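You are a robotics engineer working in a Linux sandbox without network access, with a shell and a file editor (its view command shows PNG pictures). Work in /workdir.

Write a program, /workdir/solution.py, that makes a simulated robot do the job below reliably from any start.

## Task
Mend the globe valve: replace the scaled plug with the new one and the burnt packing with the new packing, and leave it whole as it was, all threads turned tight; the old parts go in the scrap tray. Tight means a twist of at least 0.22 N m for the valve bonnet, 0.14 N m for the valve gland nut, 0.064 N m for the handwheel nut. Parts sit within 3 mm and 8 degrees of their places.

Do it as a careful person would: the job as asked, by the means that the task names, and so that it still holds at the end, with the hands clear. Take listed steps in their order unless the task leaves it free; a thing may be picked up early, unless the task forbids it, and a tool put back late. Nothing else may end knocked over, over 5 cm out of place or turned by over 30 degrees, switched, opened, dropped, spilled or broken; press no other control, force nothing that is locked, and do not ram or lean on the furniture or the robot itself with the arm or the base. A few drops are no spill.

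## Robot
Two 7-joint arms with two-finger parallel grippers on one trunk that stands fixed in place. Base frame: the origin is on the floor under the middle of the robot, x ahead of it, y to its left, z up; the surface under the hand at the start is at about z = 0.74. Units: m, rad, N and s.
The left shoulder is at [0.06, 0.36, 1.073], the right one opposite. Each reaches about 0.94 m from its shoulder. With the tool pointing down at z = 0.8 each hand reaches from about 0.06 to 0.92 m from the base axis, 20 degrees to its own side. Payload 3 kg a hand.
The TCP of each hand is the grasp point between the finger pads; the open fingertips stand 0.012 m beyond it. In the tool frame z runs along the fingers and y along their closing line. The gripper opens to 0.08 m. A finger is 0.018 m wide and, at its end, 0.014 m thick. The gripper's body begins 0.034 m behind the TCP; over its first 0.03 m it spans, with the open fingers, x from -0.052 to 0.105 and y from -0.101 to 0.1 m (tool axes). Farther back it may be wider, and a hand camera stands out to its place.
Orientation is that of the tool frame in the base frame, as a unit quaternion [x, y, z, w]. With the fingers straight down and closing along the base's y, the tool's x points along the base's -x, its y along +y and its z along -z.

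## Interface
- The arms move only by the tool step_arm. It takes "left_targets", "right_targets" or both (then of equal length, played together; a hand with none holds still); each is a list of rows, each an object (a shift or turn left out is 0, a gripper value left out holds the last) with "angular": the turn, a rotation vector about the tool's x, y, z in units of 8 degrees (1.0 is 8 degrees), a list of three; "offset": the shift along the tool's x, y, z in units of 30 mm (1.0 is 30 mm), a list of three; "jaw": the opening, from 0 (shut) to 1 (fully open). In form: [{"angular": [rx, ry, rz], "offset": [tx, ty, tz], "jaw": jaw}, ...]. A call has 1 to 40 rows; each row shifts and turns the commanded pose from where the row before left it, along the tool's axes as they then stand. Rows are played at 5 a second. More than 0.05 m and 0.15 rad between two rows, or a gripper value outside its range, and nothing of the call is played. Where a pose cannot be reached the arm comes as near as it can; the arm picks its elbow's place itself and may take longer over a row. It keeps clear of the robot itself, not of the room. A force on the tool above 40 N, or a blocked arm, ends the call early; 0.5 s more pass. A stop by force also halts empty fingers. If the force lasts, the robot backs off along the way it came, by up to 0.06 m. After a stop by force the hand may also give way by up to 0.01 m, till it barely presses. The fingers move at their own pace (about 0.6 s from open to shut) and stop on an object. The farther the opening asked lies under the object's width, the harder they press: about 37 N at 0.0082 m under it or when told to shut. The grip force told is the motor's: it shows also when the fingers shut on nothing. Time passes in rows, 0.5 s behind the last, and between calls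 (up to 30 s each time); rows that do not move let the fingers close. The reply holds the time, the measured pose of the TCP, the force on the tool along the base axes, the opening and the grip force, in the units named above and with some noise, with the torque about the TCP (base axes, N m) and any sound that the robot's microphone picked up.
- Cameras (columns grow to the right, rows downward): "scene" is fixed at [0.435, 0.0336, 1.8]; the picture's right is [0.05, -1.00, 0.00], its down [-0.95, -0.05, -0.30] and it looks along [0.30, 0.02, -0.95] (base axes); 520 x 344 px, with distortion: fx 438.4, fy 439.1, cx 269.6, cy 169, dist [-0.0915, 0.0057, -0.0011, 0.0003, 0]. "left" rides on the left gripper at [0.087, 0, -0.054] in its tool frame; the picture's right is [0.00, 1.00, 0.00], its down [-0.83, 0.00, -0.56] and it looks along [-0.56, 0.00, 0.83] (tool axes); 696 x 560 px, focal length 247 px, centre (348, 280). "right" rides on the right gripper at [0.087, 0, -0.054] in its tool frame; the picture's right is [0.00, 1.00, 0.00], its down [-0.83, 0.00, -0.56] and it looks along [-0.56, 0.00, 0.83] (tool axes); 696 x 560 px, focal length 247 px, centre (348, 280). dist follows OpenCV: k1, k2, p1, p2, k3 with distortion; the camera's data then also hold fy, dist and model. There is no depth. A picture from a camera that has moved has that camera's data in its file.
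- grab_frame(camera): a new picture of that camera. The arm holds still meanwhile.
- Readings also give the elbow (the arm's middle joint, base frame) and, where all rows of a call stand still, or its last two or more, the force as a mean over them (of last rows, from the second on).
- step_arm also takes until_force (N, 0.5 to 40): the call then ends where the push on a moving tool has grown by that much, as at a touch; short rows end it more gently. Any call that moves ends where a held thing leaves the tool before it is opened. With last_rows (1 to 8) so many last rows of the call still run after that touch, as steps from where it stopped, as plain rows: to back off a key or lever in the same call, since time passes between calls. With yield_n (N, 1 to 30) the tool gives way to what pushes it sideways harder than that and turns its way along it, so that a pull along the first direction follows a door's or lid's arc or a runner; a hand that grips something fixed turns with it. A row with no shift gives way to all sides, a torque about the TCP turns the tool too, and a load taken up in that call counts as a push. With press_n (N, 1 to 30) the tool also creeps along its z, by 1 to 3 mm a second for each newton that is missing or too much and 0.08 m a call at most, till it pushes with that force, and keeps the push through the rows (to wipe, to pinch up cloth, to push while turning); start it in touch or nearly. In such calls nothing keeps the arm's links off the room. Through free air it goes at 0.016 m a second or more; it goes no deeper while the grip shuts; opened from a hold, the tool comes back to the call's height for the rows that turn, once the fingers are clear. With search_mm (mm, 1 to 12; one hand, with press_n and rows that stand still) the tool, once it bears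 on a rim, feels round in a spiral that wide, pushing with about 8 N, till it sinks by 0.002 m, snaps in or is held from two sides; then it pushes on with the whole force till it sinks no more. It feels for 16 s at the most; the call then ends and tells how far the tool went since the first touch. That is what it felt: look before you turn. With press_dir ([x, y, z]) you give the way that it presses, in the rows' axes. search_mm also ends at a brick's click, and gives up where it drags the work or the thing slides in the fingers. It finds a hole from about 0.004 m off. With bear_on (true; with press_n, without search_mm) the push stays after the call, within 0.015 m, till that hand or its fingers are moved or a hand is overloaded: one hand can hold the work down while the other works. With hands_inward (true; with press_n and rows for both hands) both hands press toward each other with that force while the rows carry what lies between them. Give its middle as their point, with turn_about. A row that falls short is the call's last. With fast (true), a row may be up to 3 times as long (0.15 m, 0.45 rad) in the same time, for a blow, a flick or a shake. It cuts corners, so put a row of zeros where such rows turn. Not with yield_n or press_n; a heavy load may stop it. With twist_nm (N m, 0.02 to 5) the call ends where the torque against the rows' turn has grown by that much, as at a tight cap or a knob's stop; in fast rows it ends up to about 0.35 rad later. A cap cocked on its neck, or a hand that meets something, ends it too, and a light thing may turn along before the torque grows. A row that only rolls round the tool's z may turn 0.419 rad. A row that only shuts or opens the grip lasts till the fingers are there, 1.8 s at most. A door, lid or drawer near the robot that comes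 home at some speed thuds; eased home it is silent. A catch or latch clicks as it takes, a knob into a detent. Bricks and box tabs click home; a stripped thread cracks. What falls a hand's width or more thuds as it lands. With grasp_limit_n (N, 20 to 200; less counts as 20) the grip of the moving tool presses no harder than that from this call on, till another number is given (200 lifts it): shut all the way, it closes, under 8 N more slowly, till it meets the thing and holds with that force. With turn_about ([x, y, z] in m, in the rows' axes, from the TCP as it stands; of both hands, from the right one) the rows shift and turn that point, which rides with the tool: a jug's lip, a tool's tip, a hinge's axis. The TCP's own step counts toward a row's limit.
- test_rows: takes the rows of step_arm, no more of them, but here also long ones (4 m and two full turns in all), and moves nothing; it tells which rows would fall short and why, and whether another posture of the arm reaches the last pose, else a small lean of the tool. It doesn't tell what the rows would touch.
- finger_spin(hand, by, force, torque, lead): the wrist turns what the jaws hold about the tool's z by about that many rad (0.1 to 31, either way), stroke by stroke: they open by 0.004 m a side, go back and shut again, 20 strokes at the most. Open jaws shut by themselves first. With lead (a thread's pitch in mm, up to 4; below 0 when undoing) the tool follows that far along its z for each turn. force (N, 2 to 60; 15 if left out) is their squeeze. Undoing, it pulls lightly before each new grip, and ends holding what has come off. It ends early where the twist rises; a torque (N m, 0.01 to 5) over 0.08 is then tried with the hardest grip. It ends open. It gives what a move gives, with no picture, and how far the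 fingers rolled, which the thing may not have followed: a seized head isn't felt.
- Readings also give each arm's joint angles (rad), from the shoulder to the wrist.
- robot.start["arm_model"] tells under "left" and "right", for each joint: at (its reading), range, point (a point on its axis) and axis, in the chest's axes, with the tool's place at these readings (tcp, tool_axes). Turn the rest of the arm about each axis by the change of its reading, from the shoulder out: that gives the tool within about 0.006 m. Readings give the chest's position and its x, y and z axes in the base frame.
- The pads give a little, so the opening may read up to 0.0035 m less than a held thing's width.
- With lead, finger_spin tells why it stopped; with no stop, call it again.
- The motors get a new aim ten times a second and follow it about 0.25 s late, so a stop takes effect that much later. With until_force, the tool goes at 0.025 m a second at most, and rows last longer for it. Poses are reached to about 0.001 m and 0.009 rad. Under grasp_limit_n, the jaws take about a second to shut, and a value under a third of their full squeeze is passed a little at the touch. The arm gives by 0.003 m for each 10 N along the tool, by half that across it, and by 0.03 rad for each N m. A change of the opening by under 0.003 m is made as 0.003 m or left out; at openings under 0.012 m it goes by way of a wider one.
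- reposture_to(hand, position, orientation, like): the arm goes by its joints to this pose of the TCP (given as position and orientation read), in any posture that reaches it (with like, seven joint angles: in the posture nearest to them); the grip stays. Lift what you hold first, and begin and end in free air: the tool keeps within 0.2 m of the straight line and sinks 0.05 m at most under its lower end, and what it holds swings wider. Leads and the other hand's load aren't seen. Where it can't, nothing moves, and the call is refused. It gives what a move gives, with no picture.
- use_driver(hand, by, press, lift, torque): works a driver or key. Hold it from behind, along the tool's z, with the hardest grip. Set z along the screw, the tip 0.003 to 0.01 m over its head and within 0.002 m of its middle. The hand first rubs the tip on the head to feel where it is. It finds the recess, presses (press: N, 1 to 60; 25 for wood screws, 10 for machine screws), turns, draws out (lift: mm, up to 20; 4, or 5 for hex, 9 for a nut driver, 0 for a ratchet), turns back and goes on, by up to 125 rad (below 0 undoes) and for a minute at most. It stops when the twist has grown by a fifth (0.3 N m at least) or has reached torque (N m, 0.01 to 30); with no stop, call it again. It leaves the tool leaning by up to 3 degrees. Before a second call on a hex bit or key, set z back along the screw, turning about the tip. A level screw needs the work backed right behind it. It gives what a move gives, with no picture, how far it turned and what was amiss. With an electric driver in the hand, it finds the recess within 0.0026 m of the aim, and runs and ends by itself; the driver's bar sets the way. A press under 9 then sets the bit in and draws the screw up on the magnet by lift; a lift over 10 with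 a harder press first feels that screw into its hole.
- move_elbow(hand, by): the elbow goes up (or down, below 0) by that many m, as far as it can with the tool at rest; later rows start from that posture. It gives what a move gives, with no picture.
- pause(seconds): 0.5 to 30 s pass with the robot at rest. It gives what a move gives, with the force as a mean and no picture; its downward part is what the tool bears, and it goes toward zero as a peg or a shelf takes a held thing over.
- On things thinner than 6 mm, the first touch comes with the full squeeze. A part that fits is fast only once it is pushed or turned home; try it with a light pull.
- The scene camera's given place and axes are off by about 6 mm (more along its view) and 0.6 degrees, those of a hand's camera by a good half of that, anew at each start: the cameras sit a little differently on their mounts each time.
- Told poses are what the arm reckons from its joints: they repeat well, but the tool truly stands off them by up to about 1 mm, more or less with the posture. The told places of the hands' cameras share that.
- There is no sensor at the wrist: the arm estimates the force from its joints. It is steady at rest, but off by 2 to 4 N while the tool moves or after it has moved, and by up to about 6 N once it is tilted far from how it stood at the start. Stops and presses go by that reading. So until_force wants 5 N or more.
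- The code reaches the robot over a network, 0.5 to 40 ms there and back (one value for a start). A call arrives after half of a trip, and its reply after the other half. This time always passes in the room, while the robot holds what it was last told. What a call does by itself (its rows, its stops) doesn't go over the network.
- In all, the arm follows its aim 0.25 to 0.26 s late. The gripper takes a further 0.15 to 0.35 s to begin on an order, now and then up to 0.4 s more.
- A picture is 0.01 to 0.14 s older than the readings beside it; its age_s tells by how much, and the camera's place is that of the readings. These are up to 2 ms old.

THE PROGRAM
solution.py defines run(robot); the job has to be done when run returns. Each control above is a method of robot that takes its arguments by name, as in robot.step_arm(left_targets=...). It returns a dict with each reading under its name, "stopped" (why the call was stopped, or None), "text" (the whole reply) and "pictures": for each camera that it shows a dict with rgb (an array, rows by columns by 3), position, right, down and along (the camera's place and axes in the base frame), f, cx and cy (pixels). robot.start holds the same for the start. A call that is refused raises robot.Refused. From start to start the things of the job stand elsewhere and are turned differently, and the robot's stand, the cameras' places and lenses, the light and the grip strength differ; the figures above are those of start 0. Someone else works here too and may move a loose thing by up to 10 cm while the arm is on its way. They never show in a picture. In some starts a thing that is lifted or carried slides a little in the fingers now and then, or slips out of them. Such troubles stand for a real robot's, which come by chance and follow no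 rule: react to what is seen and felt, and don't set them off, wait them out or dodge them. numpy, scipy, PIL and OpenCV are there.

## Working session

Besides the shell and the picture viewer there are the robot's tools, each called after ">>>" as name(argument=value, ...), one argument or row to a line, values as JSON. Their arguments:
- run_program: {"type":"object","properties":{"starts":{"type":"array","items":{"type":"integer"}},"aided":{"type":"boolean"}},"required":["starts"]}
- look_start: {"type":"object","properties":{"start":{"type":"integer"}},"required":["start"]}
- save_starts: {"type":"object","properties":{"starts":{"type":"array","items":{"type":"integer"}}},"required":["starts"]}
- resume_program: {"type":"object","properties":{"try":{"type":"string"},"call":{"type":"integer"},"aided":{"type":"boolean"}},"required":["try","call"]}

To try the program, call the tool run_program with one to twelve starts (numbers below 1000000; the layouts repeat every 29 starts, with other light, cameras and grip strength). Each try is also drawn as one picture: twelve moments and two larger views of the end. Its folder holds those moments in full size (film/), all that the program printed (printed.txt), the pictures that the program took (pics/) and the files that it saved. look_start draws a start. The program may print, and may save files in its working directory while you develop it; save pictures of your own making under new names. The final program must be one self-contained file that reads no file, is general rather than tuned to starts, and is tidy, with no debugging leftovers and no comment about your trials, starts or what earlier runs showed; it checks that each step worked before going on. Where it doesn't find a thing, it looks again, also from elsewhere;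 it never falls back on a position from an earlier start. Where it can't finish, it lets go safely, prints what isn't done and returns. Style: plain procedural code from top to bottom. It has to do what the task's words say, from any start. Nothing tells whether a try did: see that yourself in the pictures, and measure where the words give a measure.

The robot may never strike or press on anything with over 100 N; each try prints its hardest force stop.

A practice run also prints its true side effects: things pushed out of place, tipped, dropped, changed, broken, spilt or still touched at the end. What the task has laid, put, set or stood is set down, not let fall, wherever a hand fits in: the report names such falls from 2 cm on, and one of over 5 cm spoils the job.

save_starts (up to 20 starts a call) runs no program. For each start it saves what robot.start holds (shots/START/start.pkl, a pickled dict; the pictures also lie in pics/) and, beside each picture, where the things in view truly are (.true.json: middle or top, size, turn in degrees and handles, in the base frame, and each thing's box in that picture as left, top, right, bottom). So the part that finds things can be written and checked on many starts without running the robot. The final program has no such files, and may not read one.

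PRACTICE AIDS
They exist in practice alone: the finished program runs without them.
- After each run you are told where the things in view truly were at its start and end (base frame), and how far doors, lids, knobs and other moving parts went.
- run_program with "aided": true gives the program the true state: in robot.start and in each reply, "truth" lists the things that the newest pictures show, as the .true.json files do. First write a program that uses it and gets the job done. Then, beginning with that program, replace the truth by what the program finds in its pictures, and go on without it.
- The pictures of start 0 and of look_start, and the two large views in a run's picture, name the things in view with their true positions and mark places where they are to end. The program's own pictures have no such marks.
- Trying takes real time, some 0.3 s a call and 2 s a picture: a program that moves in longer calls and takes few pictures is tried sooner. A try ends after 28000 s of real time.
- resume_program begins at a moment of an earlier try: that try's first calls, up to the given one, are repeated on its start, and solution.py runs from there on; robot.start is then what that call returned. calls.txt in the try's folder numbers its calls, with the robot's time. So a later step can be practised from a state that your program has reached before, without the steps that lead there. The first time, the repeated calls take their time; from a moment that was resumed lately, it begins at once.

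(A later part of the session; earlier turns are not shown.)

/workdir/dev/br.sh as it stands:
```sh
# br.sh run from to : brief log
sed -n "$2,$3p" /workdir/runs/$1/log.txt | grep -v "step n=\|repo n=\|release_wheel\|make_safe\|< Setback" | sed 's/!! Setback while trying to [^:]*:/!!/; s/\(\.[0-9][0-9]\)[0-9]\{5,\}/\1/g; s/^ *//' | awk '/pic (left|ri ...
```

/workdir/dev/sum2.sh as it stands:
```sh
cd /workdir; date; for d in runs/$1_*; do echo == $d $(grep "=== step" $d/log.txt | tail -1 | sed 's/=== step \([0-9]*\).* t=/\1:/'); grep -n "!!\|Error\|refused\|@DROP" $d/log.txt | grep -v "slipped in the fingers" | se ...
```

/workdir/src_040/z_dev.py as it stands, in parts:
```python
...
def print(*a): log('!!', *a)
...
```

View /workdir/pics/m.png

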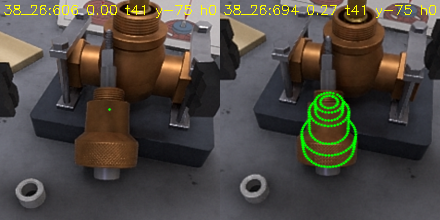

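>>> run_program(
  starts=[59,60,61,62,63,64,65,66,67,68,69,70],
  aided=true,
)

```text
start 59: the program ran to its end; ended at 1336 s after 916 calls; force stops 0; side effects: none; picture: runs/041_start59/film.png
truly, at the start (base frame, m): new plug middle [0.574, 0.22, 0.774], turned 75.0 degrees; new packing middle [0.648, 0.367, 0.745], turned 31.0 degrees; valve spindle middle [0.635, -0.02, 0.87], turned -90.0 degrees; red handwheel middle [0.635, -0.02, 0.9], turned -90.0 degrees; wheel washer middle [0.635, -0.02, 0.907], turned -90.0 degrees; valve bonnet middle [0.635, -0.02, 0.836], turned -90.0 degrees; valve gland nut middle [0.635, -0.02, 0.868], turned -90.0 degrees; handwheel nut middle [0.635, -0.02, 0.916], turned -90.0 degrees; globe scrap top [0.661, -0.273, 0.744], turned -114.0 degrees; valve spares board middle [0.622, 0.217, 0.75], turned -85.0 degrees; globe valve body middle [0.635, -0.02, 0.781], turned -90.0 degrees; scrap tray middle [0.661, -0.273, 0.751], turned -114.0 degrees
truly, at the end (base frame, m): valve spindle middle [0.634, -0.019, 0.87], turned -92.0 degrees; red handwheel middle [0.634, -0.019, 0.9], turned -89.0 degrees; wheel washer middle [0.635, -0.019, 0.907], turned -82.0 degrees; valve bonnet middle [0.634, -0.019, 0.836], turned -4.0 degrees; valve gland nut middle [0.634, -0.019, 0.868], turned 177.0 degrees; handwheel nut middle [0.634, -0.019, 0.916], turned 146.0 degrees; scaled plug middle [0.653, -0.291, 0.769], turned -113.0 degrees; burnt packing middle [0.669, -0.254, 0.749], turned -11.0 degrees; globe scrap top [0.661, -0.273, 0.744], turned -114.0 degrees; yellow duster middle [0.418, -0.745, 0.759], its own corners [[0.522, -0.824, 0.756], [0.455, -0.727, 0.743], [0.415, -0.589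, 0.741], [0.335, -0.833, 0.741]], 35% lying open

start 60: the program ran to its end; ended at 1098 s after 857 calls; force stops 1, the hardest at 40 N; side effects: none; picture: runs/041_start60/film.png
truly, at the start (base frame, m): new plug middle [0.761, 0.09, 0.765], turned -78.0 degrees; new packing middle [0.726, 0.356, 0.754], turned 167.0 degrees; red handwheel middle [0.635, 0.03, 0.9], turned -90.0 degrees; wheel washer middle [0.635, 0.03, 0.907], turned -90.0 degrees; valve bonnet middle [0.635, 0.03, 0.836], turned -90.0 degrees; valve gland nut middle [0.635, 0.03, 0.868], turned -90.0 degrees; handwheel nut middle [0.635, 0.03, 0.916], turned -90.0 degrees; globe scrap top [0.659, -0.199, 0.744], turned -100.0 degrees; valve spares board middle [0.644, 0.311, 0.75], turned -74.0 degrees; scrap tray middle [0.659, -0.199, 0.751], turned -100.0 degrees; globe valve body middle [0.635, 0.03, 0.781], turned -90.0 degrees
truly, at the end (base frame, m): new plug middle [0.635, 0.03, 0.813], turned -101.0 degrees; new packing middle [0.726, 0.356, 0.754], turned 167.0 degrees; valve spindle middle [0.604, 0.208, 0.757], turned -162.0 degrees; gland follower middle [0.405, 0.071, 0.755], turned -158.0 degrees; red handwheel middle [0.505, 0.09, 0.745], turned -91.0 degrees; wheel washer middle [0.505, 0.0, 0.742], turned -85.0 degrees; valve bonnet middle [0.614, 0.184, 0.757], turned 47.0 degrees; valve gland nut middle [0.426, -0.02, 0.756], turned -167.0 degrees; handwheel nut middle [0.487, -0.098, 0.746], turned -26.0 degrees; scaled plug middle [0.658, -0.219, 0.754], turned -106.0 degrees; globe scrap top [0.66, -0.203, 0.744], turned -99.0 degrees; yellow duster middle [0.418, -0.695, 0.759], its own corners [[0.521, -0.775, 0.756], [0.454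, -0.677, 0.743], [0.415, -0.539, 0.741], [0.335, -0.784, 0.741]], 35% lying open

start 61: the program ran to its end; ended at 1958 s after 1586 calls; force stops 0; side effects: none; picture: runs/041_start61/film.png
truly, at the start (base frame, m): new plug middle [0.679, 0.36, 0.774], turned 156.0 degrees; new packing middle [0.908, 0.369, 0.745], turned 25.0 degrees; red handwheel middle [0.735, 0.08, 0.9], turned -90.0 degrees; wheel washer middle [0.735, 0.08, 0.907], turned -90.0 degrees; valve bonnet middle [0.735, 0.08, 0.836], turned -90.0 degrees; valve gland nut middle [0.735, 0.08, 0.868], turned -90.0 degrees; handwheel nut middle [0.735, 0.08, 0.916], turned -90.0 degrees; globe scrap top [0.745, -0.167, 0.744], turned -54.0 degrees; scrap tray middle [0.745, -0.167, 0.751], turned -54.0 degrees; valve spares board middle [0.727, 0.316, 0.75], turned -95.0 degrees
truly, at the end (base frame, m): new packing middle [0.733, 0.081, 0.872], turned 9.0 degrees; valve spindle middle [0.733, 0.082, 0.87], turned -112.0 degrees; gland follower middle [0.616, 0.072, 0.749], turned 162.0 degrees; red handwheel middle [0.604, 0.013, 0.745], turned -102.0 degrees; wheel washer middle [0.605, 0.1, 0.742], turned -94.0 degrees; valve bonnet middle [0.734, 0.081, 0.842], turned 3.0 degrees; valve gland nut middle [0.524, 0.111, 0.756], turned -134.0 degrees; handwheel nut middle [0.654, 0.185, 0.746], turned 126.0 degrees; scaled plug middle [0.758, -0.184, 0.769], turned -143.0 degrees; burnt packing middle [0.734, -0.152, 0.749], turned -89.0 degrees; globe scrap top [0.745, -0.167, 0.744], turned -54.0 degrees; yellow duster middle [0.518, -0.645, 0.759], its own corners [[0.622, -0.724, 0.756], [0.555, -0.627, 0.743], [0.515, -0.489, 0.741], [0.435, -0.733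, 0.741]], 35% lying open

start 62: the program ran to its end; ended at 1495 s after 923 calls; force stops 0; side effects: none; picture: runs/041_start62/film.png
truly, at the start (base frame, m): new plug middle [0.821, 0.319, 0.765], turned 92.0 degrees; new packing middle [0.576, 0.137, 0.745], turned 3.0 degrees; red handwheel middle [0.685, 0.03, 0.9], turned -90.0 degrees; wheel washer middle [0.685, 0.03, 0.907], turned -90.0 degrees; valve bonnet middle [0.685, 0.03, 0.836], turned -90.0 degrees; valve gland nut middle [0.685, 0.03, 0.868], turned -90.0 degrees; handwheel nut middle [0.685, 0.03, 0.916], turned -90.0 degrees; globe scrap top [0.716, -0.219, 0.744], turned -74.0 degrees; scrap tray middle [0.716, -0.219, 0.751], turned -74.0 degrees; globe valve body middle [0.685, 0.03, 0.781], turned -90.0 degrees
truly, at the end (base frame, m): valve spindle middle [0.683, 0.03, 0.87], turned 2.0 degrees; red handwheel middle [0.683, 0.03, 0.9], turned 2.0 degrees; wheel washer middle [0.683, 0.03, 0.907], turned -83.0 degrees; valve bonnet middle [0.683, 0.03, 0.836], turned 124.0 degrees; valve gland nut middle [0.683, 0.03, 0.868], turned -36.0 degrees; handwheel nut middle [0.683, 0.03, 0.916], turned -149.0 degrees; scaled plug middle [0.724, -0.237, 0.769], turned -111.0 degrees; burnt packing middle [0.716, -0.201, 0.749], turned -87.0 degrees; globe scrap top [0.716, -0.219, 0.744], turned -74.0 degrees; yellow duster middle [0.468, -0.695, 0.759], its own corners [[0.571, -0.775, 0.756], [0.504, -0.677, 0.743], [0.465, -0.539, 0.741], [0.385, -0.784, 0.741]], 35% lying open

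start 63: the program ran to its end; ended at 590 s after 520 calls; force stops 0; side effects: none; picture: runs/041_start63/film.png
truly, at the start (base frame, m): new plug middle [0.723, 0.392, 0.774], turned 55.0 degrees; new packing middle [0.696, 0.257, 0.754], turned -51.0 degrees; red handwheel middle [0.635, 0.03, 0.9], turned -90.0 degrees; wheel washer middle [0.635, 0.03, 0.907], turned -90.0 degrees; valve bonnet middle [0.635, 0.03, 0.836], turned -90.0 degrees; valve gland nut middle [0.635, 0.03, 0.868], turned -90.0 degrees; handwheel nut middle [0.635, 0.03, 0.916], turned -90.0 degrees; globe scrap top [0.615, -0.176, 0.744], turned -71.0 degrees
truly, at the end (base frame, m): new plug middle [0.723, 0.392, 0.774], turned 55.0 degrees; new packing middle [0.696, 0.257, 0.754], turned -51.0 degrees; valve spindle middle [0.635, 0.03, 0.87], turned -90.0 degrees; red handwheel middle [0.502, 0.096, 0.745], turned -93.0 degrees; wheel washer middle [0.504, 0.08, 0.752], turned -95.0 degrees; valve bonnet middle [0.635, 0.03, 0.836], turned -90.0 degrees; valve gland nut middle [0.635, 0.03, 0.868], turned -90.0 degrees; handwheel nut middle [0.504, 0.0, 0.746], turned -8.0 degrees; globe scrap top [0.615, -0.176, 0.744], turned -71.0 degrees; yellow duster middle [0.418, -0.695, 0.759], its own corners [[0.521, -0.775, 0.756], [0.454, -0.677, 0.743], [0.415, -0.539, 0.741], [0.335, -0.784, 0.741]], 35% lying open

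start 64: the program ran to its end; ended at 1178 s after 802 calls; force stops 0; side effects: none; picture: runs/041_start64/film.png
truly, at the start (base frame, m): new plug middle [0.68, 0.357, 0.774], turned 134.0 degrees; new packing middle [0.791, 0.272, 0.745], turned -124.0 degrees; valve spindle middle [0.635, 0.03, 0.87], turned -90.0 degrees; red handwheel middle [0.635, 0.03, 0.9], turned -90.0 degrees; wheel washer middle [0.635, 0.03, 0.907], turned -90.0 degrees; valve bonnet middle [0.635, 0.03, 0.836], turned -90.0 degrees; valve gland nut middle [0.635, 0.03, 0.868], turned -90.0 degrees; handwheel nut middle [0.635, 0.03, 0.916], turned -90.0 degrees; globe scrap top [0.668, -0.178, 0.744], turned -69.0 degrees; scrap tray middle [0.668, -0.178, 0.751], turned -69.0 degrees; globe valve body middle [0.635, 0.03, 0.781], turned -90.0 degrees; valve spares board middle [0.641, 0.28, 0.75], turned -96.0 degrees
truly, at the end (base frame, m): valve spindle middle [0.634, 0.031, 0.87], turned -89.0 degrees; red handwheel middle [0.634, 0.031, 0.9], turned -89.0 degrees; wheel washer middle [0.634, 0.031, 0.907], turned -59.0 degrees; valve bonnet middle [0.633, 0.031, 0.836], turned 4.0 degrees; valve gland nut middle [0.633, 0.031, 0.868], turned 88.0 degrees; handwheel nut middle [0.634, 0.031, 0.916], turned 164.0 degrees; scaled plug middle [0.676, -0.196, 0.769], turned -109.0 degrees; burnt packing middle [0.662, -0.159, 0.749], turned -66.0 degrees; globe scrap top [0.668, -0.178, 0.744], turned -69.0 degrees; yellow duster middle [0.418, -0.695, 0.759], its own corners [[0.522, -0.774, 0.756], [0.455, -0.677, 0.743], [0.415, -0.539, 0.741], [0.335, -0.783, 0.741]], 35% lying open

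start 65: the program ran to its end; ended at 1335 s after 914 calls; force stops 0; side effects: none; picture: runs/041_start65/film.png
truly, at the start (base frame, m): new plug middle [0.574, 0.202, 0.774], turned -107.0 degrees; new packing middle [0.755, 0.268, 0.745], turned 64.0 degrees; red handwheel middle [0.635, -0.02, 0.9], turned -90.0 degrees; wheel washer middle [0.635, -0.02, 0.907], turned -90.0 degrees; valve bonnet middle [0.635, -0.02, 0.836], turned -90.0 degrees; valve gland nut middle [0.635, -0.02, 0.868], turned -90.0 degrees; handwheel nut middle [0.635, -0.02, 0.916], turned -90.0 degrees; globe scrap top [0.608, -0.223, 0.744], turned -89.0 degrees; valve spares board middle [0.613, 0.218, 0.75], turned -92.0 degrees
truly, at the end (base frame, m): valve spindle middle [0.633, -0.019, 0.87], turned -91.0 degrees; red handwheel middle [0.633, -0.019, 0.9], turned -91.0 degrees; wheel washer middle [0.632, -0.019, 0.907], turned -86.0 degrees; valve bonnet middle [0.633, -0.019, 0.836], turned 38.0 degrees; valve gland nut middle [0.633, -0.019, 0.868], turned -33.0 degrees; handwheel nut middle [0.633, -0.019, 0.916], turned 161.0 degrees; scaled plug middle [0.609, -0.241, 0.769], turned -105.0 degrees; burnt packing middle [0.606, -0.203, 0.749], turned 40.0 degrees; globe scrap top [0.608, -0.223, 0.744], turned -89.0 degrees; yellow duster middle [0.418, -0.745, 0.759], its own corners [[0.521, -0.825, 0.756], [0.454, -0.727, 0.743], [0.415, -0.589, 0.741], [0.335, -0.834, 0.741]], 35% lying open

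start 66: the program ran to its end; ended at 1401 s after 1173 calls; force stops 0; side effects: none; picture: runs/041_start66/film.png
truly, at the start (base frame, m): new plug middle [0.832, 0.174, 0.765], turned 71.0 degrees; new packing middle [0.773, -0.044, 0.745], turned -161.0 degrees; red handwheel middle [0.685, -0.12, 0.9], turned -90.0 degrees; wheel washer middle [0.685, -0.12, 0.907], turned -90.0 degrees; valve bonnet middle [0.685, -0.12, 0.836], turned -90.0 degrees; valve gland nut middle [0.685, -0.12, 0.868], turned -90.0 degrees; handwheel nut middle [0.685, -0.12, 0.916], turned -90.0 degrees; globe scrap top [0.719, -0.323, 0.744], turned -88.0 degrees; scrap tray middle [0.719, -0.323, 0.751], turned -88.0 degrees; globe valve body middle [0.685, -0.12, 0.781], turned -90.0 degrees
truly, at the end (base frame, m): new packing middle [0.738, -0.095, 0.749], turned 71.0 degrees; valve spindle middle [0.685, -0.12, 0.87], turned -69.0 degrees; gland follower middle [0.556, -0.319, 0.744], turned -90.0 degrees; red handwheel middle [0.556, -0.219, 0.745], turned -94.0 degrees; wheel washer middle [0.555, -0.059, 0.742], turned -79.0 degrees; valve bonnet middle [0.685, -0.119, 0.842], turned -16.0 degrees; valve gland nut middle [0.474, -0.09, 0.756], turned -86.0 degrees; handwheel nut middle [0.555, -0.14, 0.746], turned 115.0 degrees; scaled plug middle [0.722, -0.344, 0.769], turned -110.0 degrees; burnt packing middle [0.721, -0.304, 0.749], turned 29.0 degrees; globe scrap top [0.719, -0.323, 0.744], turned -88.0 degrees

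start 67: the program ran to its end; ended at 1341 s after 977 calls; force stops 1, the hardest at 40 N; side effects: none; picture: runs/041_start67/film.png
truly, at the start (base frame, m): new plug middle [0.637, 0.198, 0.774], turned -159.0 degrees; new packing middle [0.583, 0.041, 0.745], turned -4.0 degrees; red handwheel middle [0.685, -0.07, 0.9], turned -90.0 degrees; wheel washer middle [0.685, -0.07, 0.907], turned -90.0 degrees; valve bonnet middle [0.685, -0.07, 0.836], turned -90.0 degrees; valve gland nut middle [0.685, -0.07, 0.868], turned -90.0 degrees; handwheel nut middle [0.685, -0.07, 0.916], turned -90.0 degrees; globe scrap top [0.716, -0.301, 0.744], turned -94.0 degrees; valve spares board middle [0.69, 0.188, 0.75], turned -88.0 degrees; globe valve body middle [0.685, -0.07, 0.781], turned -90.0 degrees
truly, at the end (base frame, m): valve spindle middle [0.683, -0.069, 0.87], turned -92.0 degrees; red handwheel middle [0.683, -0.069, 0.9], turned -88.0 degrees; wheel washer middle [0.683, -0.069, 0.907], turned -82.0 degrees; valve bonnet middle [0.683, -0.069, 0.836], turned 88.0 degrees; valve gland nut middle [0.683, -0.069, 0.868], turned -119.0 degrees; handwheel nut middle [0.683, -0.069, 0.916], turned -164.0 degrees; scaled plug middle [0.715, -0.311, 0.753], turned 152.0 degrees; burnt packing middle [0.704, -0.279, 0.749], turned 72.0 degrees; globe scrap top [0.715, -0.316, 0.744], turned -88.0 degrees

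start 68: the program ran to its end; ended at 2428 s after 1391 calls; force stops 0; side effects: globe spindle was dropped, not set down; globe plug was dropped, not set down; globe gland was dropped, not set down; picture: runs/041_start68/film.png
truly, at the start (base frame, m): new plug middle [0.695, 0.234, 0.765], turned -90.0 degrees; new packing middle [0.83, 0.114, 0.745], turned -127.0 degrees; red handwheel middle [0.685, -0.12, 0.9], turned -90.0 degrees; wheel washer middle [0.685, -0.12, 0.907], turned -90.0 degrees; valve bonnet middle [0.685, -0.12, 0.836], turned -90.0 degrees; valve gland nut middle [0.685, -0.12, 0.868], turned -90.0 degrees; handwheel nut middle [0.685, -0.12, 0.916], turned -90.0 degrees; globe scrap top [0.66, -0.339, 0.744], turned -89.0 degrees; valve spares board middle [0.695, 0.12, 0.75], turned -90.0 degrees
truly, at the end (base frame, m): valve spindle middle [0.681, -0.119, 0.87], turned -81.0 degrees; red handwheel middle [0.682, -0.119, 0.9], turned -79.0 degrees; wheel washer middle [0.681, -0.119, 0.907], turned -8.0 degrees; valve bonnet middle [0.681, -0.12, 0.836], turned -18.0 degrees; valve gland nut middle [0.681, -0.12, 0.868], turned 88.0 degrees; handwheel nut middle [0.681, -0.119, 0.916], turned 60.0 degrees; scaled plug middle [0.662, -0.359, 0.769], turned -110.0 degrees; burnt packing middle [0.658, -0.32, 0.749], turned 20.0 degrees; globe scrap top [0.66, -0.339, 0.744], turned -89.0 degrees

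start 69: the program ran to its end; ended at 1264 s after 715 calls; force stops 0; side effects: globe plug worn was dropped, not set down; scaled plug was let fall 18 cm into its place; picture: runs/041_start69/film.png
truly, at the start (base frame, m): new plug middle [0.77, 0.204, 0.774], turned 21.0 degrees; new packing middle [0.6, -0.051, 0.745], turned 22.0 degrees; red handwheel middle [0.685, -0.07, 0.9], turned -90.0 degrees; wheel washer middle [0.685, -0.07, 0.907], turned -90.0 degrees; valve bonnet middle [0.685, -0.07, 0.836], turned -90.0 degrees; valve gland nut middle [0.685, -0.07, 0.868], turned -90.0 degrees; handwheel nut middle [0.685, -0.07, 0.916], turned -90.0 degrees; globe scrap top [0.712, -0.275, 0.744], turned -69.0 degrees; scrap tray middle [0.712, -0.275, 0.751], turned -69.0 degrees; globe valve body middle [0.685, -0.07, 0.781], turned -90.0 degrees
truly, at the end (base frame, m): valve spindle middle [0.685, -0.069, 0.87], turned -99.0 degrees; red handwheel middle [0.685, -0.069, 0.9], turned -93.0 degrees; wheel washer middle [0.685, -0.069, 0.907], turned -61.0 degrees; valve bonnet middle [0.685, -0.07, 0.836], turned -4.0 degrees; valve gland nut middle [0.685, -0.07, 0.868], turned -31.0 degrees; handwheel nut middle [0.685, -0.069, 0.916], turned 147.0 degrees; scaled plug middle [0.756, -0.307, 0.759], turned -60.0 degrees; burnt packing middle [0.709, -0.257, 0.749], turned -66.0 degrees; globe scrap top [0.713, -0.275, 0.744], turned -68.0 degrees

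start 70: the program ran to its end; ended at 1372 s after 958 calls; force stops 0; side effects: none; picture: runs/041_start70/film.png
truly, at the start (base frame, m): new plug middle [0.744, 0.284, 0.765], turned -152.0 degrees; new packing middle [0.884, 0.23, 0.749], turned 89.0 degrees; red handwheel middle [0.735, -0.07, 0.9], turned -90.0 degrees; wheel washer middle [0.735, -0.07, 0.907], turned -90.0 degrees; valve bonnet middle [0.735, -0.07, 0.836], turned -90.0 degrees; valve gland nut middle [0.735, -0.07, 0.868], turned -90.0 degrees; handwheel nut middle [0.735, -0.07, 0.916], turned -90.0 degrees; globe scrap top [0.704, -0.283, 0.744], turned -73.0 degrees; valve spares board middle [0.766, 0.165, 0.75], turned -93.0 degrees; scrap tray middle [0.704, -0.283, 0.751], turned -73.0 degrees
truly, at the end (base frame, m): valve spindle middle [0.733, -0.071, 0.87], turned -88.0 degrees; red handwheel middle [0.733, -0.071, 0.9], turned -82.0 degrees; wheel washer middle [0.734, -0.071, 0.907], turned -101.0 degrees; valve bonnet middle [0.733, -0.071, 0.836], turned -13.0 degrees; valve gland nut middle [0.733, -0.071, 0.868], turned 135.0 degrees; handwheel nut middle [0.733, -0.071, 0.916], turned -73.0 degrees; scaled plug middle [0.709, -0.305, 0.769], turned -109.0 degrees; burnt packing middle [0.697, -0.265, 0.749], turned -93.0 degrees; globe scrap top [0.704, -0.283, 0.744], turned -73.0 degrees
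```

```bash
cd /workdir; sh dev/sum2.sh 041 1000
```

```text
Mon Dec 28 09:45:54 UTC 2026
== runs/041_start59 19:1331
157:@wheel | 302:@follower | 415:@old packing | 469:@spindle | 501: the spindle is caught on the valve. | 670:@follower | 782: the gland is not where it was set down. | 946:@nut | 1038:!! The valve is mended. | 
== runs/041_start60 12:723
102:@nut | 200:@gland | 328: the fingers shut to 9.9 mm, which is not the old packing. | 408: the left arm did not get through: out of reach. | 432:@spindle | 460:@old plug | 537: something is in the way of the fingers at the old plug. | 647:@spindle | 724: the fingers shut to 0.0 mm, which is not the spindle. | (+7) 920: the left arm did not get through: stopped in row 1 (left hand): the f | 936: the fingers shut to 0.0 mm, which is not the spindle. | (+1) 962:NOT DONE | 
== runs/041_start61 14:1035
140:@nut | 206:@wheel | 249:@gland | 306:@follower | 492: the old packing has moved. | 536:@spindle | 594: the spindle is caught on the valve. | 808:@new packing | 845:@follower | 897: there is no way to take hold of the follower. | (+3) 1150: the follower is not where it was. | 1205: there is no way to take hold of the follower. | (+1) 1399: the follower is not where it was. | 1454: there is no way to take hold of the follower. | (+2) 1560:NOT DONE | 
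== runs/041_start62 19:1491
92:@nut | 130:@washer | 444:@spindle | 602:@follower | 669:@gland | 762:@wheel | 909:@washer | 954:@nut | 1055:!! The valve is mended. | 
== runs/041_start63 4:195
146: the valve is not where it was. | (+11) 437:NOT DONE | 
== runs/041_start64 19:1173
224:@follower | 356:@old packing | 536:@new packing | 702:@wheel | 802:@nut | 903:!! The valve is mended. | 
== runs/041_start65 19:1332
199:@gland | 227:@follower | 371:@spindle | 429: the spindle is caught on the valve. | 554:@spindle | 623:@new packing | 713:@follower | 771: the gland is not where it was set down. | 795:@gland | 839: the gland is not where it was set down. | 1001:@nut | 1093:!! The valve is mended. | 
== runs/041_start66 13:626
217:@follower | 503:@new packing | 626: there is no way to take hold of the new packing. | (+1) 825: the right arm did not get through: out of reach. | 830: the new packing has not been found. | 898: the right arm did not get through: out of reach. | 903: there is no way to take hold of the new packing. | 984: the right arm did not get through: out of reach. | 989: there is no way to take hold of the new packing. | (+1) 1145: the right arm did not get through: out of reach. | 1150: the new packing has not been found. | 1151:NOT DONE | 
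== runs/041_start67 19:1335
201:@gland | 390:@spindle | 448: the spindle is caught on the valve. | 488:@old plug | 640:@follower | 740:@gland | 814: the gland has moved. | 866: the gland is not where it was set down. | 971:@wheel | 1101:!! The valve is mended. | 
== runs/041_start68 19:2425
88:@nut | 200:@gland | 390:@new plug | 474:@spindle | 577:@new packing | 663:@follower | 724:@gland | 767: the gland is not where it was set down. | 933:@washer | 1093:@nut | 1290: the nut does not get tight. | (+1) 1415: the fingers are not on the nut. | 1483: the nut has moved. | 1535: the right arm did not get through: out of reach. | 1633:!! The valve is mended. | 
== runs/041_start69 19:1259
229:@follower | 307:@old packing | 396:@old plug | 483:@spindle | 552:@follower | 615:@gland | 738:@washer | 863:!! The valve is mended. | 
== runs/041_start70 19:1368
129:@washer | 232:@follower | 344:@spindle | (+1) 523:@new packing | 585:@follower | 784: the nut has moved. | (+1) 808: the nut is not where it was. | 871: the nut has moved. | 883: the nut is not where it was. | 944: the nut has moved. | 956: the nut is not where it was. | 975: the nut has moved. | 1017:@nut | 1108:!! The valve is mended. | 
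```

```bash
cd /workdir; sed -n 100,175p runs/041_start63/log.txt | sed 's/ Mz=[^ ]*//; s/q3=.*//' | cut -c1-170
```

```text
@g nut [ 0.  -0.  14.4] err=[ 0.5  0.1 -1.8] tilt=0/0
@G nut [ 0.  -0.  12.9] 0.2 err=[ 0.5  0.1 -0.3] tilt=0/0
  #113 [166] r step n=5  p=[0.5054 0.0013 0.9697] yaw=39 t=0 d=[-0.3  1.  -0.3] F=[-0.9, 0.4, -0.6] w=0.0162 
  #114 [168] r step n=5  p=[0.505  0.0007 0.7707] yaw=39 t=0 d=[-0.7  0.4 -0.2] F=[0.2, 1.9, -0.6] w=0.0162 
  #115 [171] r step n=13 {'until_force': 6} p=[0.5048 0.0007 0.7532] yaw=39 t=0 d=[-0.9  0.4  8.3] F=[-0.3, 0.7, 0.6] w=0.0162 
       | stopped in row 11 (right hand): touch
  #116 [172] r step n=1  p=[0.5048 0.0007 0.7532] yaw=39 t=0 d=[-0.9  0.4  0. ] F=[0.1, 0.9, 0.2] w=0.0302 
  #117 [173] r step n=1  p=[0.5057 0.0002 0.8031] yaw=39 t=0 d=[-0.  -0.1 -0.3] F=[-0.1, 0.8, -0.4] w=0.0302 
  #119 pic right
@L nut True [0.59, 0.88] err=[1.2 0.9 0.5] tilt=0/0 0.74
=== step 3 take off the washer call=119 t=174
> lift_off right washer t=174
  #120 [175] r step n=3  p=[0.5056 0.0005 0.9693] yaw=39 t=0 d=[-0.1  0.2 -0.7] F=[1.3, 1.4, -1.6] w=0.0302 
  #122 [176] r step n=2  p=[0.5059 0.0004 1.0507] yaw=39 t=0 d=[0.2 0.1 0.7] F=[-0.8, 1.5, -0.6] w=0.0302 
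  #123 [178] r repo n=0  p=[0.506  0.0002 1.0495] yaw=39 t=0 d=[ 0.3 -0.1 -0.5] F=[0.6, 1.5, -0.8] w=0.0302 
  #125 [179] r step n=3  p=[0.6352 0.0314 0.9719] yaw=34 t=0 d=[-0.5  1.1  1.9] F=[0.0, 1.4, 0.7] w=0.0382 
  #126 [180] r step n=1  p=[0.6353 0.0306 0.9454] yaw=34 t=0 d=[-0.4  0.3 -0.1] F=[-0.2, 1.3, -0.4] w=0.0382 
  #128 pic right
@V 0.75 [0.635  0.0303] [-0.   0.3]
  #129 [182] r step n=1  p=[0.6348 0.0307 0.9295] yaw=34 t=0 d=[-0.2  0.4  1. ] F=[-0.5, 1.9, -0.5] w=0.0382 
  #130 [183] r step n=3 {'until_force': 8} p=[0.6348 0.031  0.9174] yaw=34 t=0 d=[-0.2  0.7  0.9] F=[-1.1, 1.2, 1.6] w=0.0382 
  #131 [184] r step n=1  p=[0.6349 0.0309 0.9174] yaw=34 t=0 d=[-0.1  0.6  0.9] F=[-1.1, 1.1, 2.8] w=0.0243 
 > draw_off right t=184
   #132 [185] r step n=4 {'until_force': 14} p=[0.6349 0.0311 0.9353] yaw=34 t=0 d=[-0.1  0.8  0.3] F=[0.3, 0.8, -0.1] w=0.0243 
> release_wheel t=185
> set_down right t=185
  #134 pic right
@g washer [ 0.4 -0.  12.4] err=[ 0.6 -0.2 -0.3] tilt=0/0
@G washer [ 0.4 -0.  11.9] 0.3 err=[ 0.6 -0.2  0.2] tilt=0/0
  #136 [187] r step n=1  p=[0.6347 0.0306 0.9699] yaw=34 t=0 d=[-0.3  0.3 -0.1] F=[-0.2, 1.2, -0.5] w=0.0243 
  #138 [189] r step n=4  p=[0.5047 0.0808 0.9697] yaw=30 t=0 d=[-0.5  0.4 -0.3] F=[-1.3, 1.3, 0.7] w=0.0243 
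       | heard: thud
  #139 [190] r step n=5  p=[0.5053 0.0804 0.771 ] yaw=30 t=0 d=[ 0.1 -0.   1. ] F=[-1.0, 2.0, 1.0] w=0.0243 
  #140 [192] r step n=13 {'until_force': 6} p=[0.5052 0.0805 0.7633] yaw=30 t=0 d=[-0.   0.1 19.3] F=[-4.0, -2.3, 12.3] w=0.0243 
       | stopped in row 6 (right hand): touch
  #141 [193] r step n=1  p=[0.5051 0.0805 0.7634] yaw=30 t=0 d=[-0.1  0.1  0.1] F=[-0.5, 1.8, 0.8] w=0.0383 
  #142 [194] r step n=1  p=[0.505  0.08   0.8132] yaw=30 t=0 d=[-0.2 -0.4 -0.4] F=[-1.0, 1.6, -0.4] w=0.0383 
  #144 pic right
@L washer True [0.7] err=[  7.3   3.4 -10. ] tilt=0/3 0.74
=== step 4 take off the handwheel call=144 t=195
> lift_off right wheel t=195
  #145 [196] r step n=3  p=[0.505  0.0803 0.9702] yaw=30 t=0 d=[-0.2 -0.1  0.2] F=[-0.7, 0.1, -0.9] w=0.0383 
  #147 [197] r step n=3  p=[0.6351 0.0306 0.9703] yaw=34 t=0 d=[0.1 0.3 0.3] F=[-0.2, 2.1, 0.1] w=0.0673 
  #148 [198] r step n=1  p=[0.6344 0.0304 0.9462] yaw=34 t=0 d=[-0.6  0.1  0.7] F=[-0.8, -0.8, 0.3] w=0.0673 
  #150 pic right
 < Setback lift_off the valve is not where it was
!! Setback while trying to take off the handwheel: the valve is not where it was.
> make_safe t=199
 > release_wheel t=199
> search valve t=199
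  #151 [200] r step n=2  p=[0.6353 0.0304 1.0305] yaw=34 t=0 d=[0.3 0.1 0.5] F=[-0.7, 1.0, -0.6] w=0.0673 
  #153 [203] r step n=10  p=[ 0.39   -0.51    1.1024] yaw=0 t=0 d=[ 0.   0.1 -0.5] F=[0.3, 1.6, 0.0] w=0.0673 
  #155 [205] l step n=6  p=[0.5208 0.2199 1.042 ] yaw=0 t=0 d=[ 0.8  0.  -0.9] F=[1.3, -0.7, 0.1] w=0.0796 
  #157 pic left
  #158 [208] l step n=1  p=[0.5215 0.2202 1.042 ] yaw=0 t=0 d=[ 1.5  0.3 -0.9] F=[0.9, -1.3, 0.2] w=0.0796 
  #159 [209] l repo n=0  p=[0.5199 0.2192 1.0501] yaw=0 t=0 d=[-0.1 -0.7  7.2] F=[0.8, 0.6, -2.3] w=0.0796 
  #161 [211] l step n=6  p=[0.3905 0.5111 1.102 ] yaw=0 t=0 d=[ 0.5  1.2 -0.9] F=[1.2, -1.4, -0.9] w=0.0796 
  #163 [214] r step n=6  p=[ 0.5198 -0.2212  1.0434] yaw=0 t=0 d=[-0.2 -1.1  0.5] F=[-0.7, 3.1, -0.2] w=0.0799 
  #165 pic right
  #166 [217] r step n=1  p=[ 0.5207 -0.2202  1.0428] yaw=0 t=0 d=[ 0.7 -0.1 -0.1] F=[-0.6, 2.3, -1.0] w=0.0799 
  #168 [219] r step n=6  p=[ 0.3896 -0.5103  1.1028] yaw=0 t=0 d=[-0.4 -0.2 -0.1] F=[0.6, 1.7, -0.3] w=0.0799 
  #170 [221] l step n=8  p=[0.46   0.1004 1.0428] yaw=0 t=0 d=[ 0.   0.5 -0.1] F=[-0.2, 1.3, -0.4] w=0.0796 
  #172 pic left
  #173 [223] l step n=1  p=[0.46   0.1004 1.0427] yaw=0 t=0 d=[ 0.   0.5 -0.2] F=[0.8, 0.7, -1.4] w=0.0796 
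  #175 [226] l step n=8  p=[0.3915 0.51   1.1026] yaw=0 t=0 d=[ 1.5  0.1 -0.3] F=[1.1, 0.2, -0.6] w=0.0796 
  #177 [229] r step n=8  p=[ 0.4607 -0.1011  1.0426] yaw=0 t=0 d=[ 0.7 -1.  -0.3] F=[-0.1, 1.8, 0.5] w=0.0799 
  #179 pic right
@Y 0.53 0 0.0
> lift_off right wheel t=230
  #181 [232] r step n=4  p=[0.6367 0.0299 0.9692] yaw=34 t=0 d=[ 0.6 -0.7 -0.8] F=[0.9, 1.6, -0.7] w=0.068 
  #182 [234] r step n=1  p=[0.6363 0.0306 0.9441] yaw=34 t=0 d=[ 0.2  0.  -1.4] F=[-0.7, 1.5, 1.4] w=0.068 
  #184 pic right
 < Setback lift_off the valve is not where it was
!! Setback while trying to take off the handwheel: the valve is not where it was.
> make_safe t=235
 > release_wheel t=235
```

```bash
cd /workdir; python - <<'EOF'
import cv2, numpy as np
ims=[]
for n in (128,134,144,150):
    im=cv2.imread(f'runs/041_start63/p{n:04d}.png')[130:430,198:498][::-1,::-1]
    ims.append(cv2.resize(im,(400,400),interpolation=cv2.INTER_CUBIC))
cv2.imwrite('pics/m.png',np.hstack(ims))
EOF
for d in runs/03[5-9]* runs/04*; do grep -A12 "lift_off .* washer" $d/log.txt | grep -m1 "until_force': 8" | sed 's/.* p=\[\([^]]*\)\].*d=\[\([^]]*\)\] F=\[\([^]]*\)\].*/\1 \3/' | awk '{printf "%s/%s ", $3, $6}'; done; echo; grep -c thud runs/03[5-7]*/log.txt | grep -v ":0" | paste -sd' '
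```

```text
0.9162/0.1 0.9169/0.7 0.9163/2.0 0.9169/-1.4 0.9164/1.3 0.9166/0.9 0.9163/4.7 0.9165/2.5 0.9165/1.7 0.9165/0.4 0.9166/0.6 0.9163/1.4 0.9164/0.8 0.9161/2.7 0.9159/0.7 0.9159/-1.1 0.9166/2.0 0.9168/0.6 0.9167/0.0 0.916/0.8 0.9163/-0.1 0.9161/2.8 0.9169/0.8 0.9167/2.9 0.9162/4.0 0.9172/1.3 0.9164/0.7 0.9161/0.5 0.9169/3.1 0.9169/3.0 0.9165/-0.7 0.9164/0.0 0.9167/-0.7 0.9168/-0.1 0.9164/0.9 0.9165/-1.0 0.9168/1.8 0.9167/3.9 0.9164/2.3 0.9157/2.9 0.9168/3.5 0.9164/2.0 0.9167/2.3 0.9164/0.0 0.9162/0.8 0.9163/0.7 0.9169/-0.3 0.9163/0.2 0.9163/4.2 0.9165/0.6 0.9174/1.6 0.9163/1.8 0.9164/0.5 0.9162/2.5 0.9168/-0.1 0.916/2.7 0.9164/-0.8 0.9162/1.5 
runs/035_start18/log.txt:1 runs/035_start25/log.txt:1 runs/037_start0/log.txt:1 runs/037_start13/log.txt:1 runs/037_start18/log.txt:1
```

View /workdir/pics/m.png

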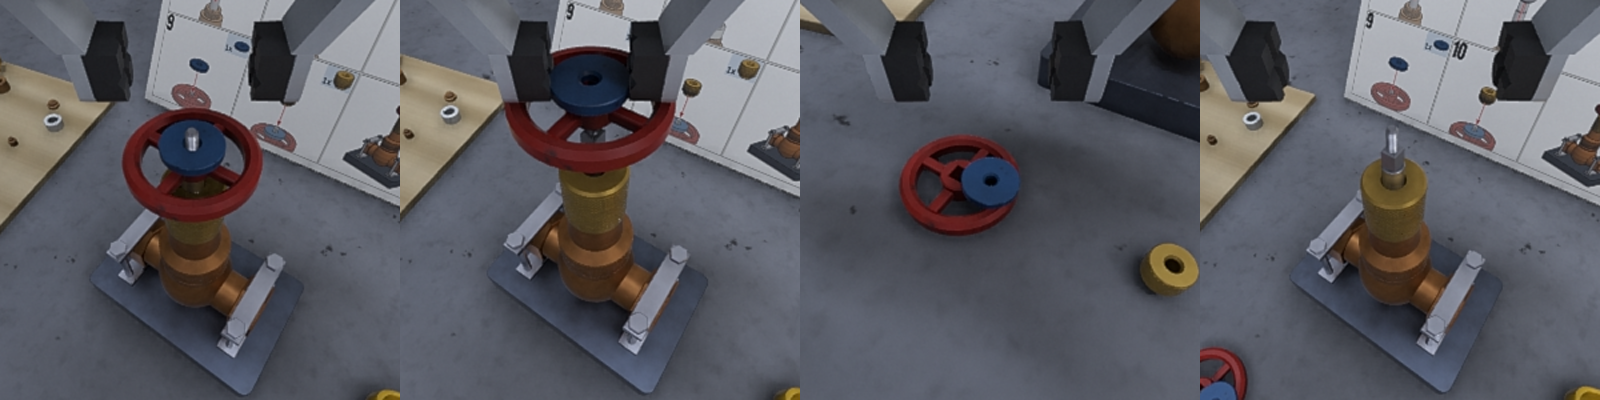

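```bash
cd /workdir; sed -n 300,345p runs/041_start60/log.txt | sed 's/ Mz=[^ ]*//; s/q3=.*//' | cut -c1-150; grep -n "=== step" runs/041_start60/log.txt | sed -n 5,9p
```

```text
  #278 [391] r step n=8  p=[0.6331 0.0291 0.8559] yaw=224 t=38 d=[-0.3  0.6  0.2] F=[4.6, 1.0, 0.6] w=0.0282 
  #279 [395] r step n=10  p=[0.634  0.0338 0.8556] yaw=114 t=38 d=[-0.3  0.5 -0.1] F=[0.8, 1.5, 0.7] w=0.0285 
  #280 [397] r step n=8  p=[0.6332 0.0287 0.8564] yaw=224 t=38 d=[-0.2  0.2  0.3] F=[-3.1, 0.6, 0.6] w=0.0285 
  #281 [400] r step n=10  p=[0.6343 0.0332 0.8559] yaw=114 t=38 d=[-0.  -0.1 -0.2] F=[1.0, 0.5, -0.2] w=0.0282 
  #282 [403] r step n=8  p=[0.6335 0.0294 0.8569] yaw=224 t=38 d=[0.1 0.9 0.3] F=[4.3, 3.8, -0.1] w=0.0279 
  #283 [406] r step n=10  p=[0.6342 0.0337 0.8558] yaw=114 t=38 d=[-0.1  0.4 -0.8] F=[0.6, -0.4, 0.4] w=0.0285 
  #284 [409] r step n=8  p=[0.6329 0.0287 0.8571] yaw=224 t=38 d=[-0.5  0.2  0.1] F=[-0.6, -0.1, 0.4] w=0.0282 
  #285 [412] r step n=10  p=[0.6344 0.0333 0.8566] yaw=114 t=38 d=[ 0.1 -0.  -0.4] F=[-1.1, -0.9, 0.4] w=0.0285 
  #286 [414] r step n=8  p=[0.6331 0.0286 0.8572] yaw=224 t=38 d=[-0.3  0.1 -0.3] F=[-0.5, 0.4, -0.3] w=0.0285 
  #287 [416] r step n=4  p=[0.6338 0.0289 0.8611] yaw=224 t=38 d=[ 0.4  0.4 -0.9] F=[1.0, -1.2, -2.9] w=0.0285 
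 #288 [417] r step n=4 {'until_force': 6} p=[0.6338 0.0292 0.8572] yaw=224 t=38 d=[0.4 0.7 3.2] F=[0.1, 0.7, -0.4] w=0.0285 
      | stopped in row 4 (right hand): touch
 #289 [419] r step n=1  p=[0.6331 0.0285 0.8564] yaw=224 t=38 d=[-0.3 -0.  -0.8] F=[-0.3, 0.5, 0.1] w=0.0456 
 #290 [420] r step n=1  p=[0.6043 0.0009 0.8664] yaw=224 t=38 d=[-0.4  0.3 -0.8] F=[0.5, 0.6, -0.4] w=0.0456 
 #291 [422] r step n=4  p=[0.6043 0.0009 0.9696] yaw=224 t=0 d=[-0.4  0.3 -0.4] F=[-0.5, -0.8, 0.0] w=0.0456 
=== step 8 scrap the burnt packing call=291 t=422
> lift_off right old packing t=422
  #293 [423] r step n=2  p=[0.6053 0.0008 1.0495] yaw=224 t=0 d=[ 0.6  0.2 -0.5] F=[-0.1, -0.2, 0.2] w=0.0456 
  #294 [425] r repo n=0  p=[0.6049 0.0005 1.0504] yaw=224 t=0 d=[ 0.2 -0.1  0.4] F=[-0.1, -0.5, 1.0] w=0.0456 
  #296 [428] r step n=12  p=[0.6359 0.0313 0.9693] yaw=34 t=0 d=[ 0.4  0.7 -0.7] F=[0.3, 0.0, 0.6] w=0.0304 
  #297 [429] r step n=1  p=[0.635  0.0308 0.9456] yaw=34 t=0 d=[-0.5  0.2  0.1] F=[1.0, -0.1, 0.2] w=0.0304 
  #299 pic right
@V 0.46 [0.6355 0.031 ] [ 0.5 -0. ]
  #300 [431] r step n=1  p=[0.6352 0.0315 0.8949] yaw=34 t=0 d=[-0.3  0.5 -0.6] F=[-0.6, 0.6, 0.8] w=0.0304 
  #301 [432] r step n=3 {'until_force': 8} p=[0.6352 0.0318 0.8831] yaw=34 t=0 d=[-0.3  0.8 -0.4] F=[0.0, 0.2, 1.6] w=0.0304 
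  #302 [433] r step n=1  p=[0.6352 0.0317 0.8831] yaw=34 t=0 d=[-0.3  0.7 -0.4] F=[0.2, -0.2, 1.8] w=0.0099 
  #303 [434] r step n=1  p=[0.6352 0.0317 0.8831] yaw=34 t=0 d=[-0.3  0.7 -0.4] F=[0.1, -0.1, 1.8] w=0.031 
 < Setback lift_off the fingers shut to 9.9 mm, which is not the old packing
!! Setback while trying to scrap the burnt packing: the fingers shut to 9.9 mm, which is not the old packing.
> make_safe t=434
  #304 [435] r step n=2  p=[0.6347 0.0312 0.9697] yaw=34 t=0 d=[-0.8  0.2 -0.3] F=[1.2, -0.3, -0.7] w=0.031 
 > release_wheel t=435
> search old packing t=435
 > seen_on_valve old packing t=435
   #305 [436] r step n=1  p=[0.6353 0.0316 0.9452] yaw=34 t=0 d=[-0.2  0.6 -0.3] F=[-0.1, -1.0, 0.4] w=0.031 
   #306 [437] r step n=1  p=[0.6353 0.0317 0.9452] yaw=34 t=0 d=[-0.2  0.7 -0.3] F=[-0.1, -1.0, -0.1] w=0.08 
   #308 pic right
@V 0.56 [0.6355 0.031 ] [ 0.5 -0. ]
@H old packing None None None
   #309 [439] r step n=1  p=[0.6353 0.0317 0.9452] yaw=34 t=0 d=[-0.2  0.7 -0.3] F=[-0.1, -1.0, -0.1] w=0.08 
   #310 [440] r step n=3  p=[0.6359 0.0309 0.9454] yaw=74 t=0 d=[ 0.4 -0.1 -0.1] F=[0.5, -0.2, 0.2] w=0.08 
   #312 pic right
@V 0.59 [0.6355 0.031 ] [ 0.5 -0. ]
@H old packing None None None
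 > felt_on_valve old packing t=441
   #313 [442] r step n=1  p=[0.6355 0.0309 0.9649] yaw=74 t=0 d=[ 0.  -0.1 -0.6] F=[-0.7, 0.1, 0.1] w=0.08 
172:=== step 5 take off the gland nut call=169 t=210
246:=== step 6 take off the gland follower call=225 t=308
274:=== step 7 undo the bonnet call=250 t=332
315:=== step 8 scrap the burnt packing call=291 t=422
411:=== step 9 lift out the bonnet and the spindle call=389 t=514
```

```bash
cd /workdir; sed -n 246,273p runs/041_start60/log.txt | sed 's/ Mz=[^ ]*//; s/q3=.*//' | cut -c1-150; sh dev/br.sh 041_start60 345 410 140 | tail -22; python - <<'EOF'
import cv2, numpy as np,glob
ims=[]
fs=[f for f in sorted(glob.glob('runs/041_start60/p*.png')) if 226<int(f[-8:-4])<300]
print(fs)
for f in fs:
    im=cv2.imread(f)[150:400,223:473][::-1,::-1]
    ims.append(cv2.resize(im,(310,310),interpolation=cv2.INTER_CUBIC))
cv2.imwrite('pics/m.png',np.hstack(ims))
EOF
```

```text
=== step 6 take off the gland follower call=225 t=308
> lift_off right follower t=308
  #226 [310] r step n=3  p=[ 0.4253 -0.0197  0.9697] yaw=43 t=0 d=[ 0.3 -0.2 -0.3] F=[-0.2, 0.0, -0.3] w=0.0428 
  #228 [311] r step n=2  p=[ 0.4249 -0.0195  1.0503] yaw=43 t=0 d=[-0.1 -0.   0.3] F=[0.1, 1.0, 0.9] w=0.0428 
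  #229 [312] r repo n=0  p=[ 0.4248 -0.0191  1.0502] yaw=43 t=0 d=[-0.2  0.4  0.2] F=[-0.1, 0.3, 0.8] w=0.0428 
  #231 [314] r step n=4  p=[0.6349 0.03   0.9705] yaw=34 t=0 d=[-0.1 -0.6  0.5] F=[0.7, 1.1, -0.8] w=0.0307 
  #232 [316] r step n=1  p=[0.6348 0.0302 0.945 ] yaw=34 t=0 d=[-0.2 -0.4 -0.5] F=[-0.3, -0.5, 0.1] w=0.0307 
  #234 pic right
@V 0.54 [0.6355 0.0309] [0.5 0.9]
  #235 [318] r step n=1  p=[0.6358 0.0314 0.8983] yaw=34 t=0 d=[0.3 0.5 1.8] F=[-0.5, -1.0, 0.6] w=0.0307 
  #236 [319] r step n=3 {'until_force': 8} p=[0.6353 0.0306 0.8837] yaw=34 t=0 d=[-0.2 -0.3 -0.8] F=[0.0, 0.5, 0.2] w=0.0307 
  #237 [320] r step n=1  p=[0.6354 0.0307 0.8833] yaw=34 t=0 d=[-0.1 -0.2 -1.2] F=[-0.4, 0.0, 0.1] w=0.017 
 > draw_off right t=320
   #238 [322] r step n=11 {'until_force': 14} p=[0.6353 0.0304 0.9364] yaw=34 t=0 d=[-0.2 -0.5 -0.6] F=[0.4, -1.2, 0.3] w=0.017 
> release_wheel t=322
> set_down right t=322
  #240 pic right
@g follower [-0.3 -0.  12.3] err=[ 0.5  0.6 -1.7] tilt=0/0
@G follower [-0.3 -0.  11.8] -0.1 err=[ 0.5  0.6 -1.2] tilt=0/0
  #242 [325] r step n=1  p=[0.6356 0.0309 0.9693] yaw=34 t=0 d=[ 0.1 -0.  -0.7] F=[-0.7, 0.8, 0.7] w=0.017 
  #244 [326] r step n=6  p=[0.4056 0.0698 0.9696] yaw=51 t=0 d=[ 0.2 -0.9 -0.4] F=[-0.5, -1.8, -0.6] w=0.017 
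  #245 [328] r step n=5  p=[0.4049 0.0707 0.7702] yaw=51 t=0 d=[-0.5 -0.   0.2] F=[-0.4, -0.9, 0.1] w=0.017 
  #246 [330] r step n=13 {'until_force': 6} p=[0.4053 0.0711 0.7622] yaw=51 t=0 d=[-0.1  0.4 18.2] F=[-1.0, 0.4, 0.6] w=0.017 
       | stopped in row 7 (right hand): touch
  #247 [331] r step n=1  p=[0.4053 0.0711 0.7622] yaw=51 t=0 d=[-0.1  0.4  0. ] F=[-0.9, 0.6, 0.4] w=0.031 
  #248 [331] r step n=1  p=[0.4058 0.0704 0.812 ] yaw=51 t=0 d=[ 0.4 -0.3 -0.2] F=[-0.6, 0.1, -0.3] w=0.031 
  #250 pic right
@L follower True [0.51, 0.69] err=[  4.8   6.5 -10.5] tilt=0/0 0.74
#316 @V 0.53 [0.6355 0.031 ] [ 0.5 -0. ]
> search_table old packing t=465
#339 #346 #353 #357 #365 #372 @P old packing [(0.71, 0.407, 0.07, 0), (0.17, 0.241, 0.258, 90), (0.15, 0.424, -0.036, 90), (0.14, 0.226, 0.0
> inspect old packing t=496
#383 @L old packing False [0.26, 0.26]
#385 test left hand would fall short: row 2 (row 2: joint 2, 4 at its end (1 is at the shoulder); short by 0.043 m and 0.035 rad; no clear p
| left hand out of reach, approached as far as the arm can: row 1 (row 1: the arm would meet the robot's body; short by 0.028 m and 0.0 rad)
!! the left arm did not get through: out of reach.
['runs/041_start60/p0234.png', 'runs/041_start60/p0240.png', 'runs/041_start60/p0250.png', 'runs/041_start60/p0256.png', 'runs/041_start60/p0299.png']
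```

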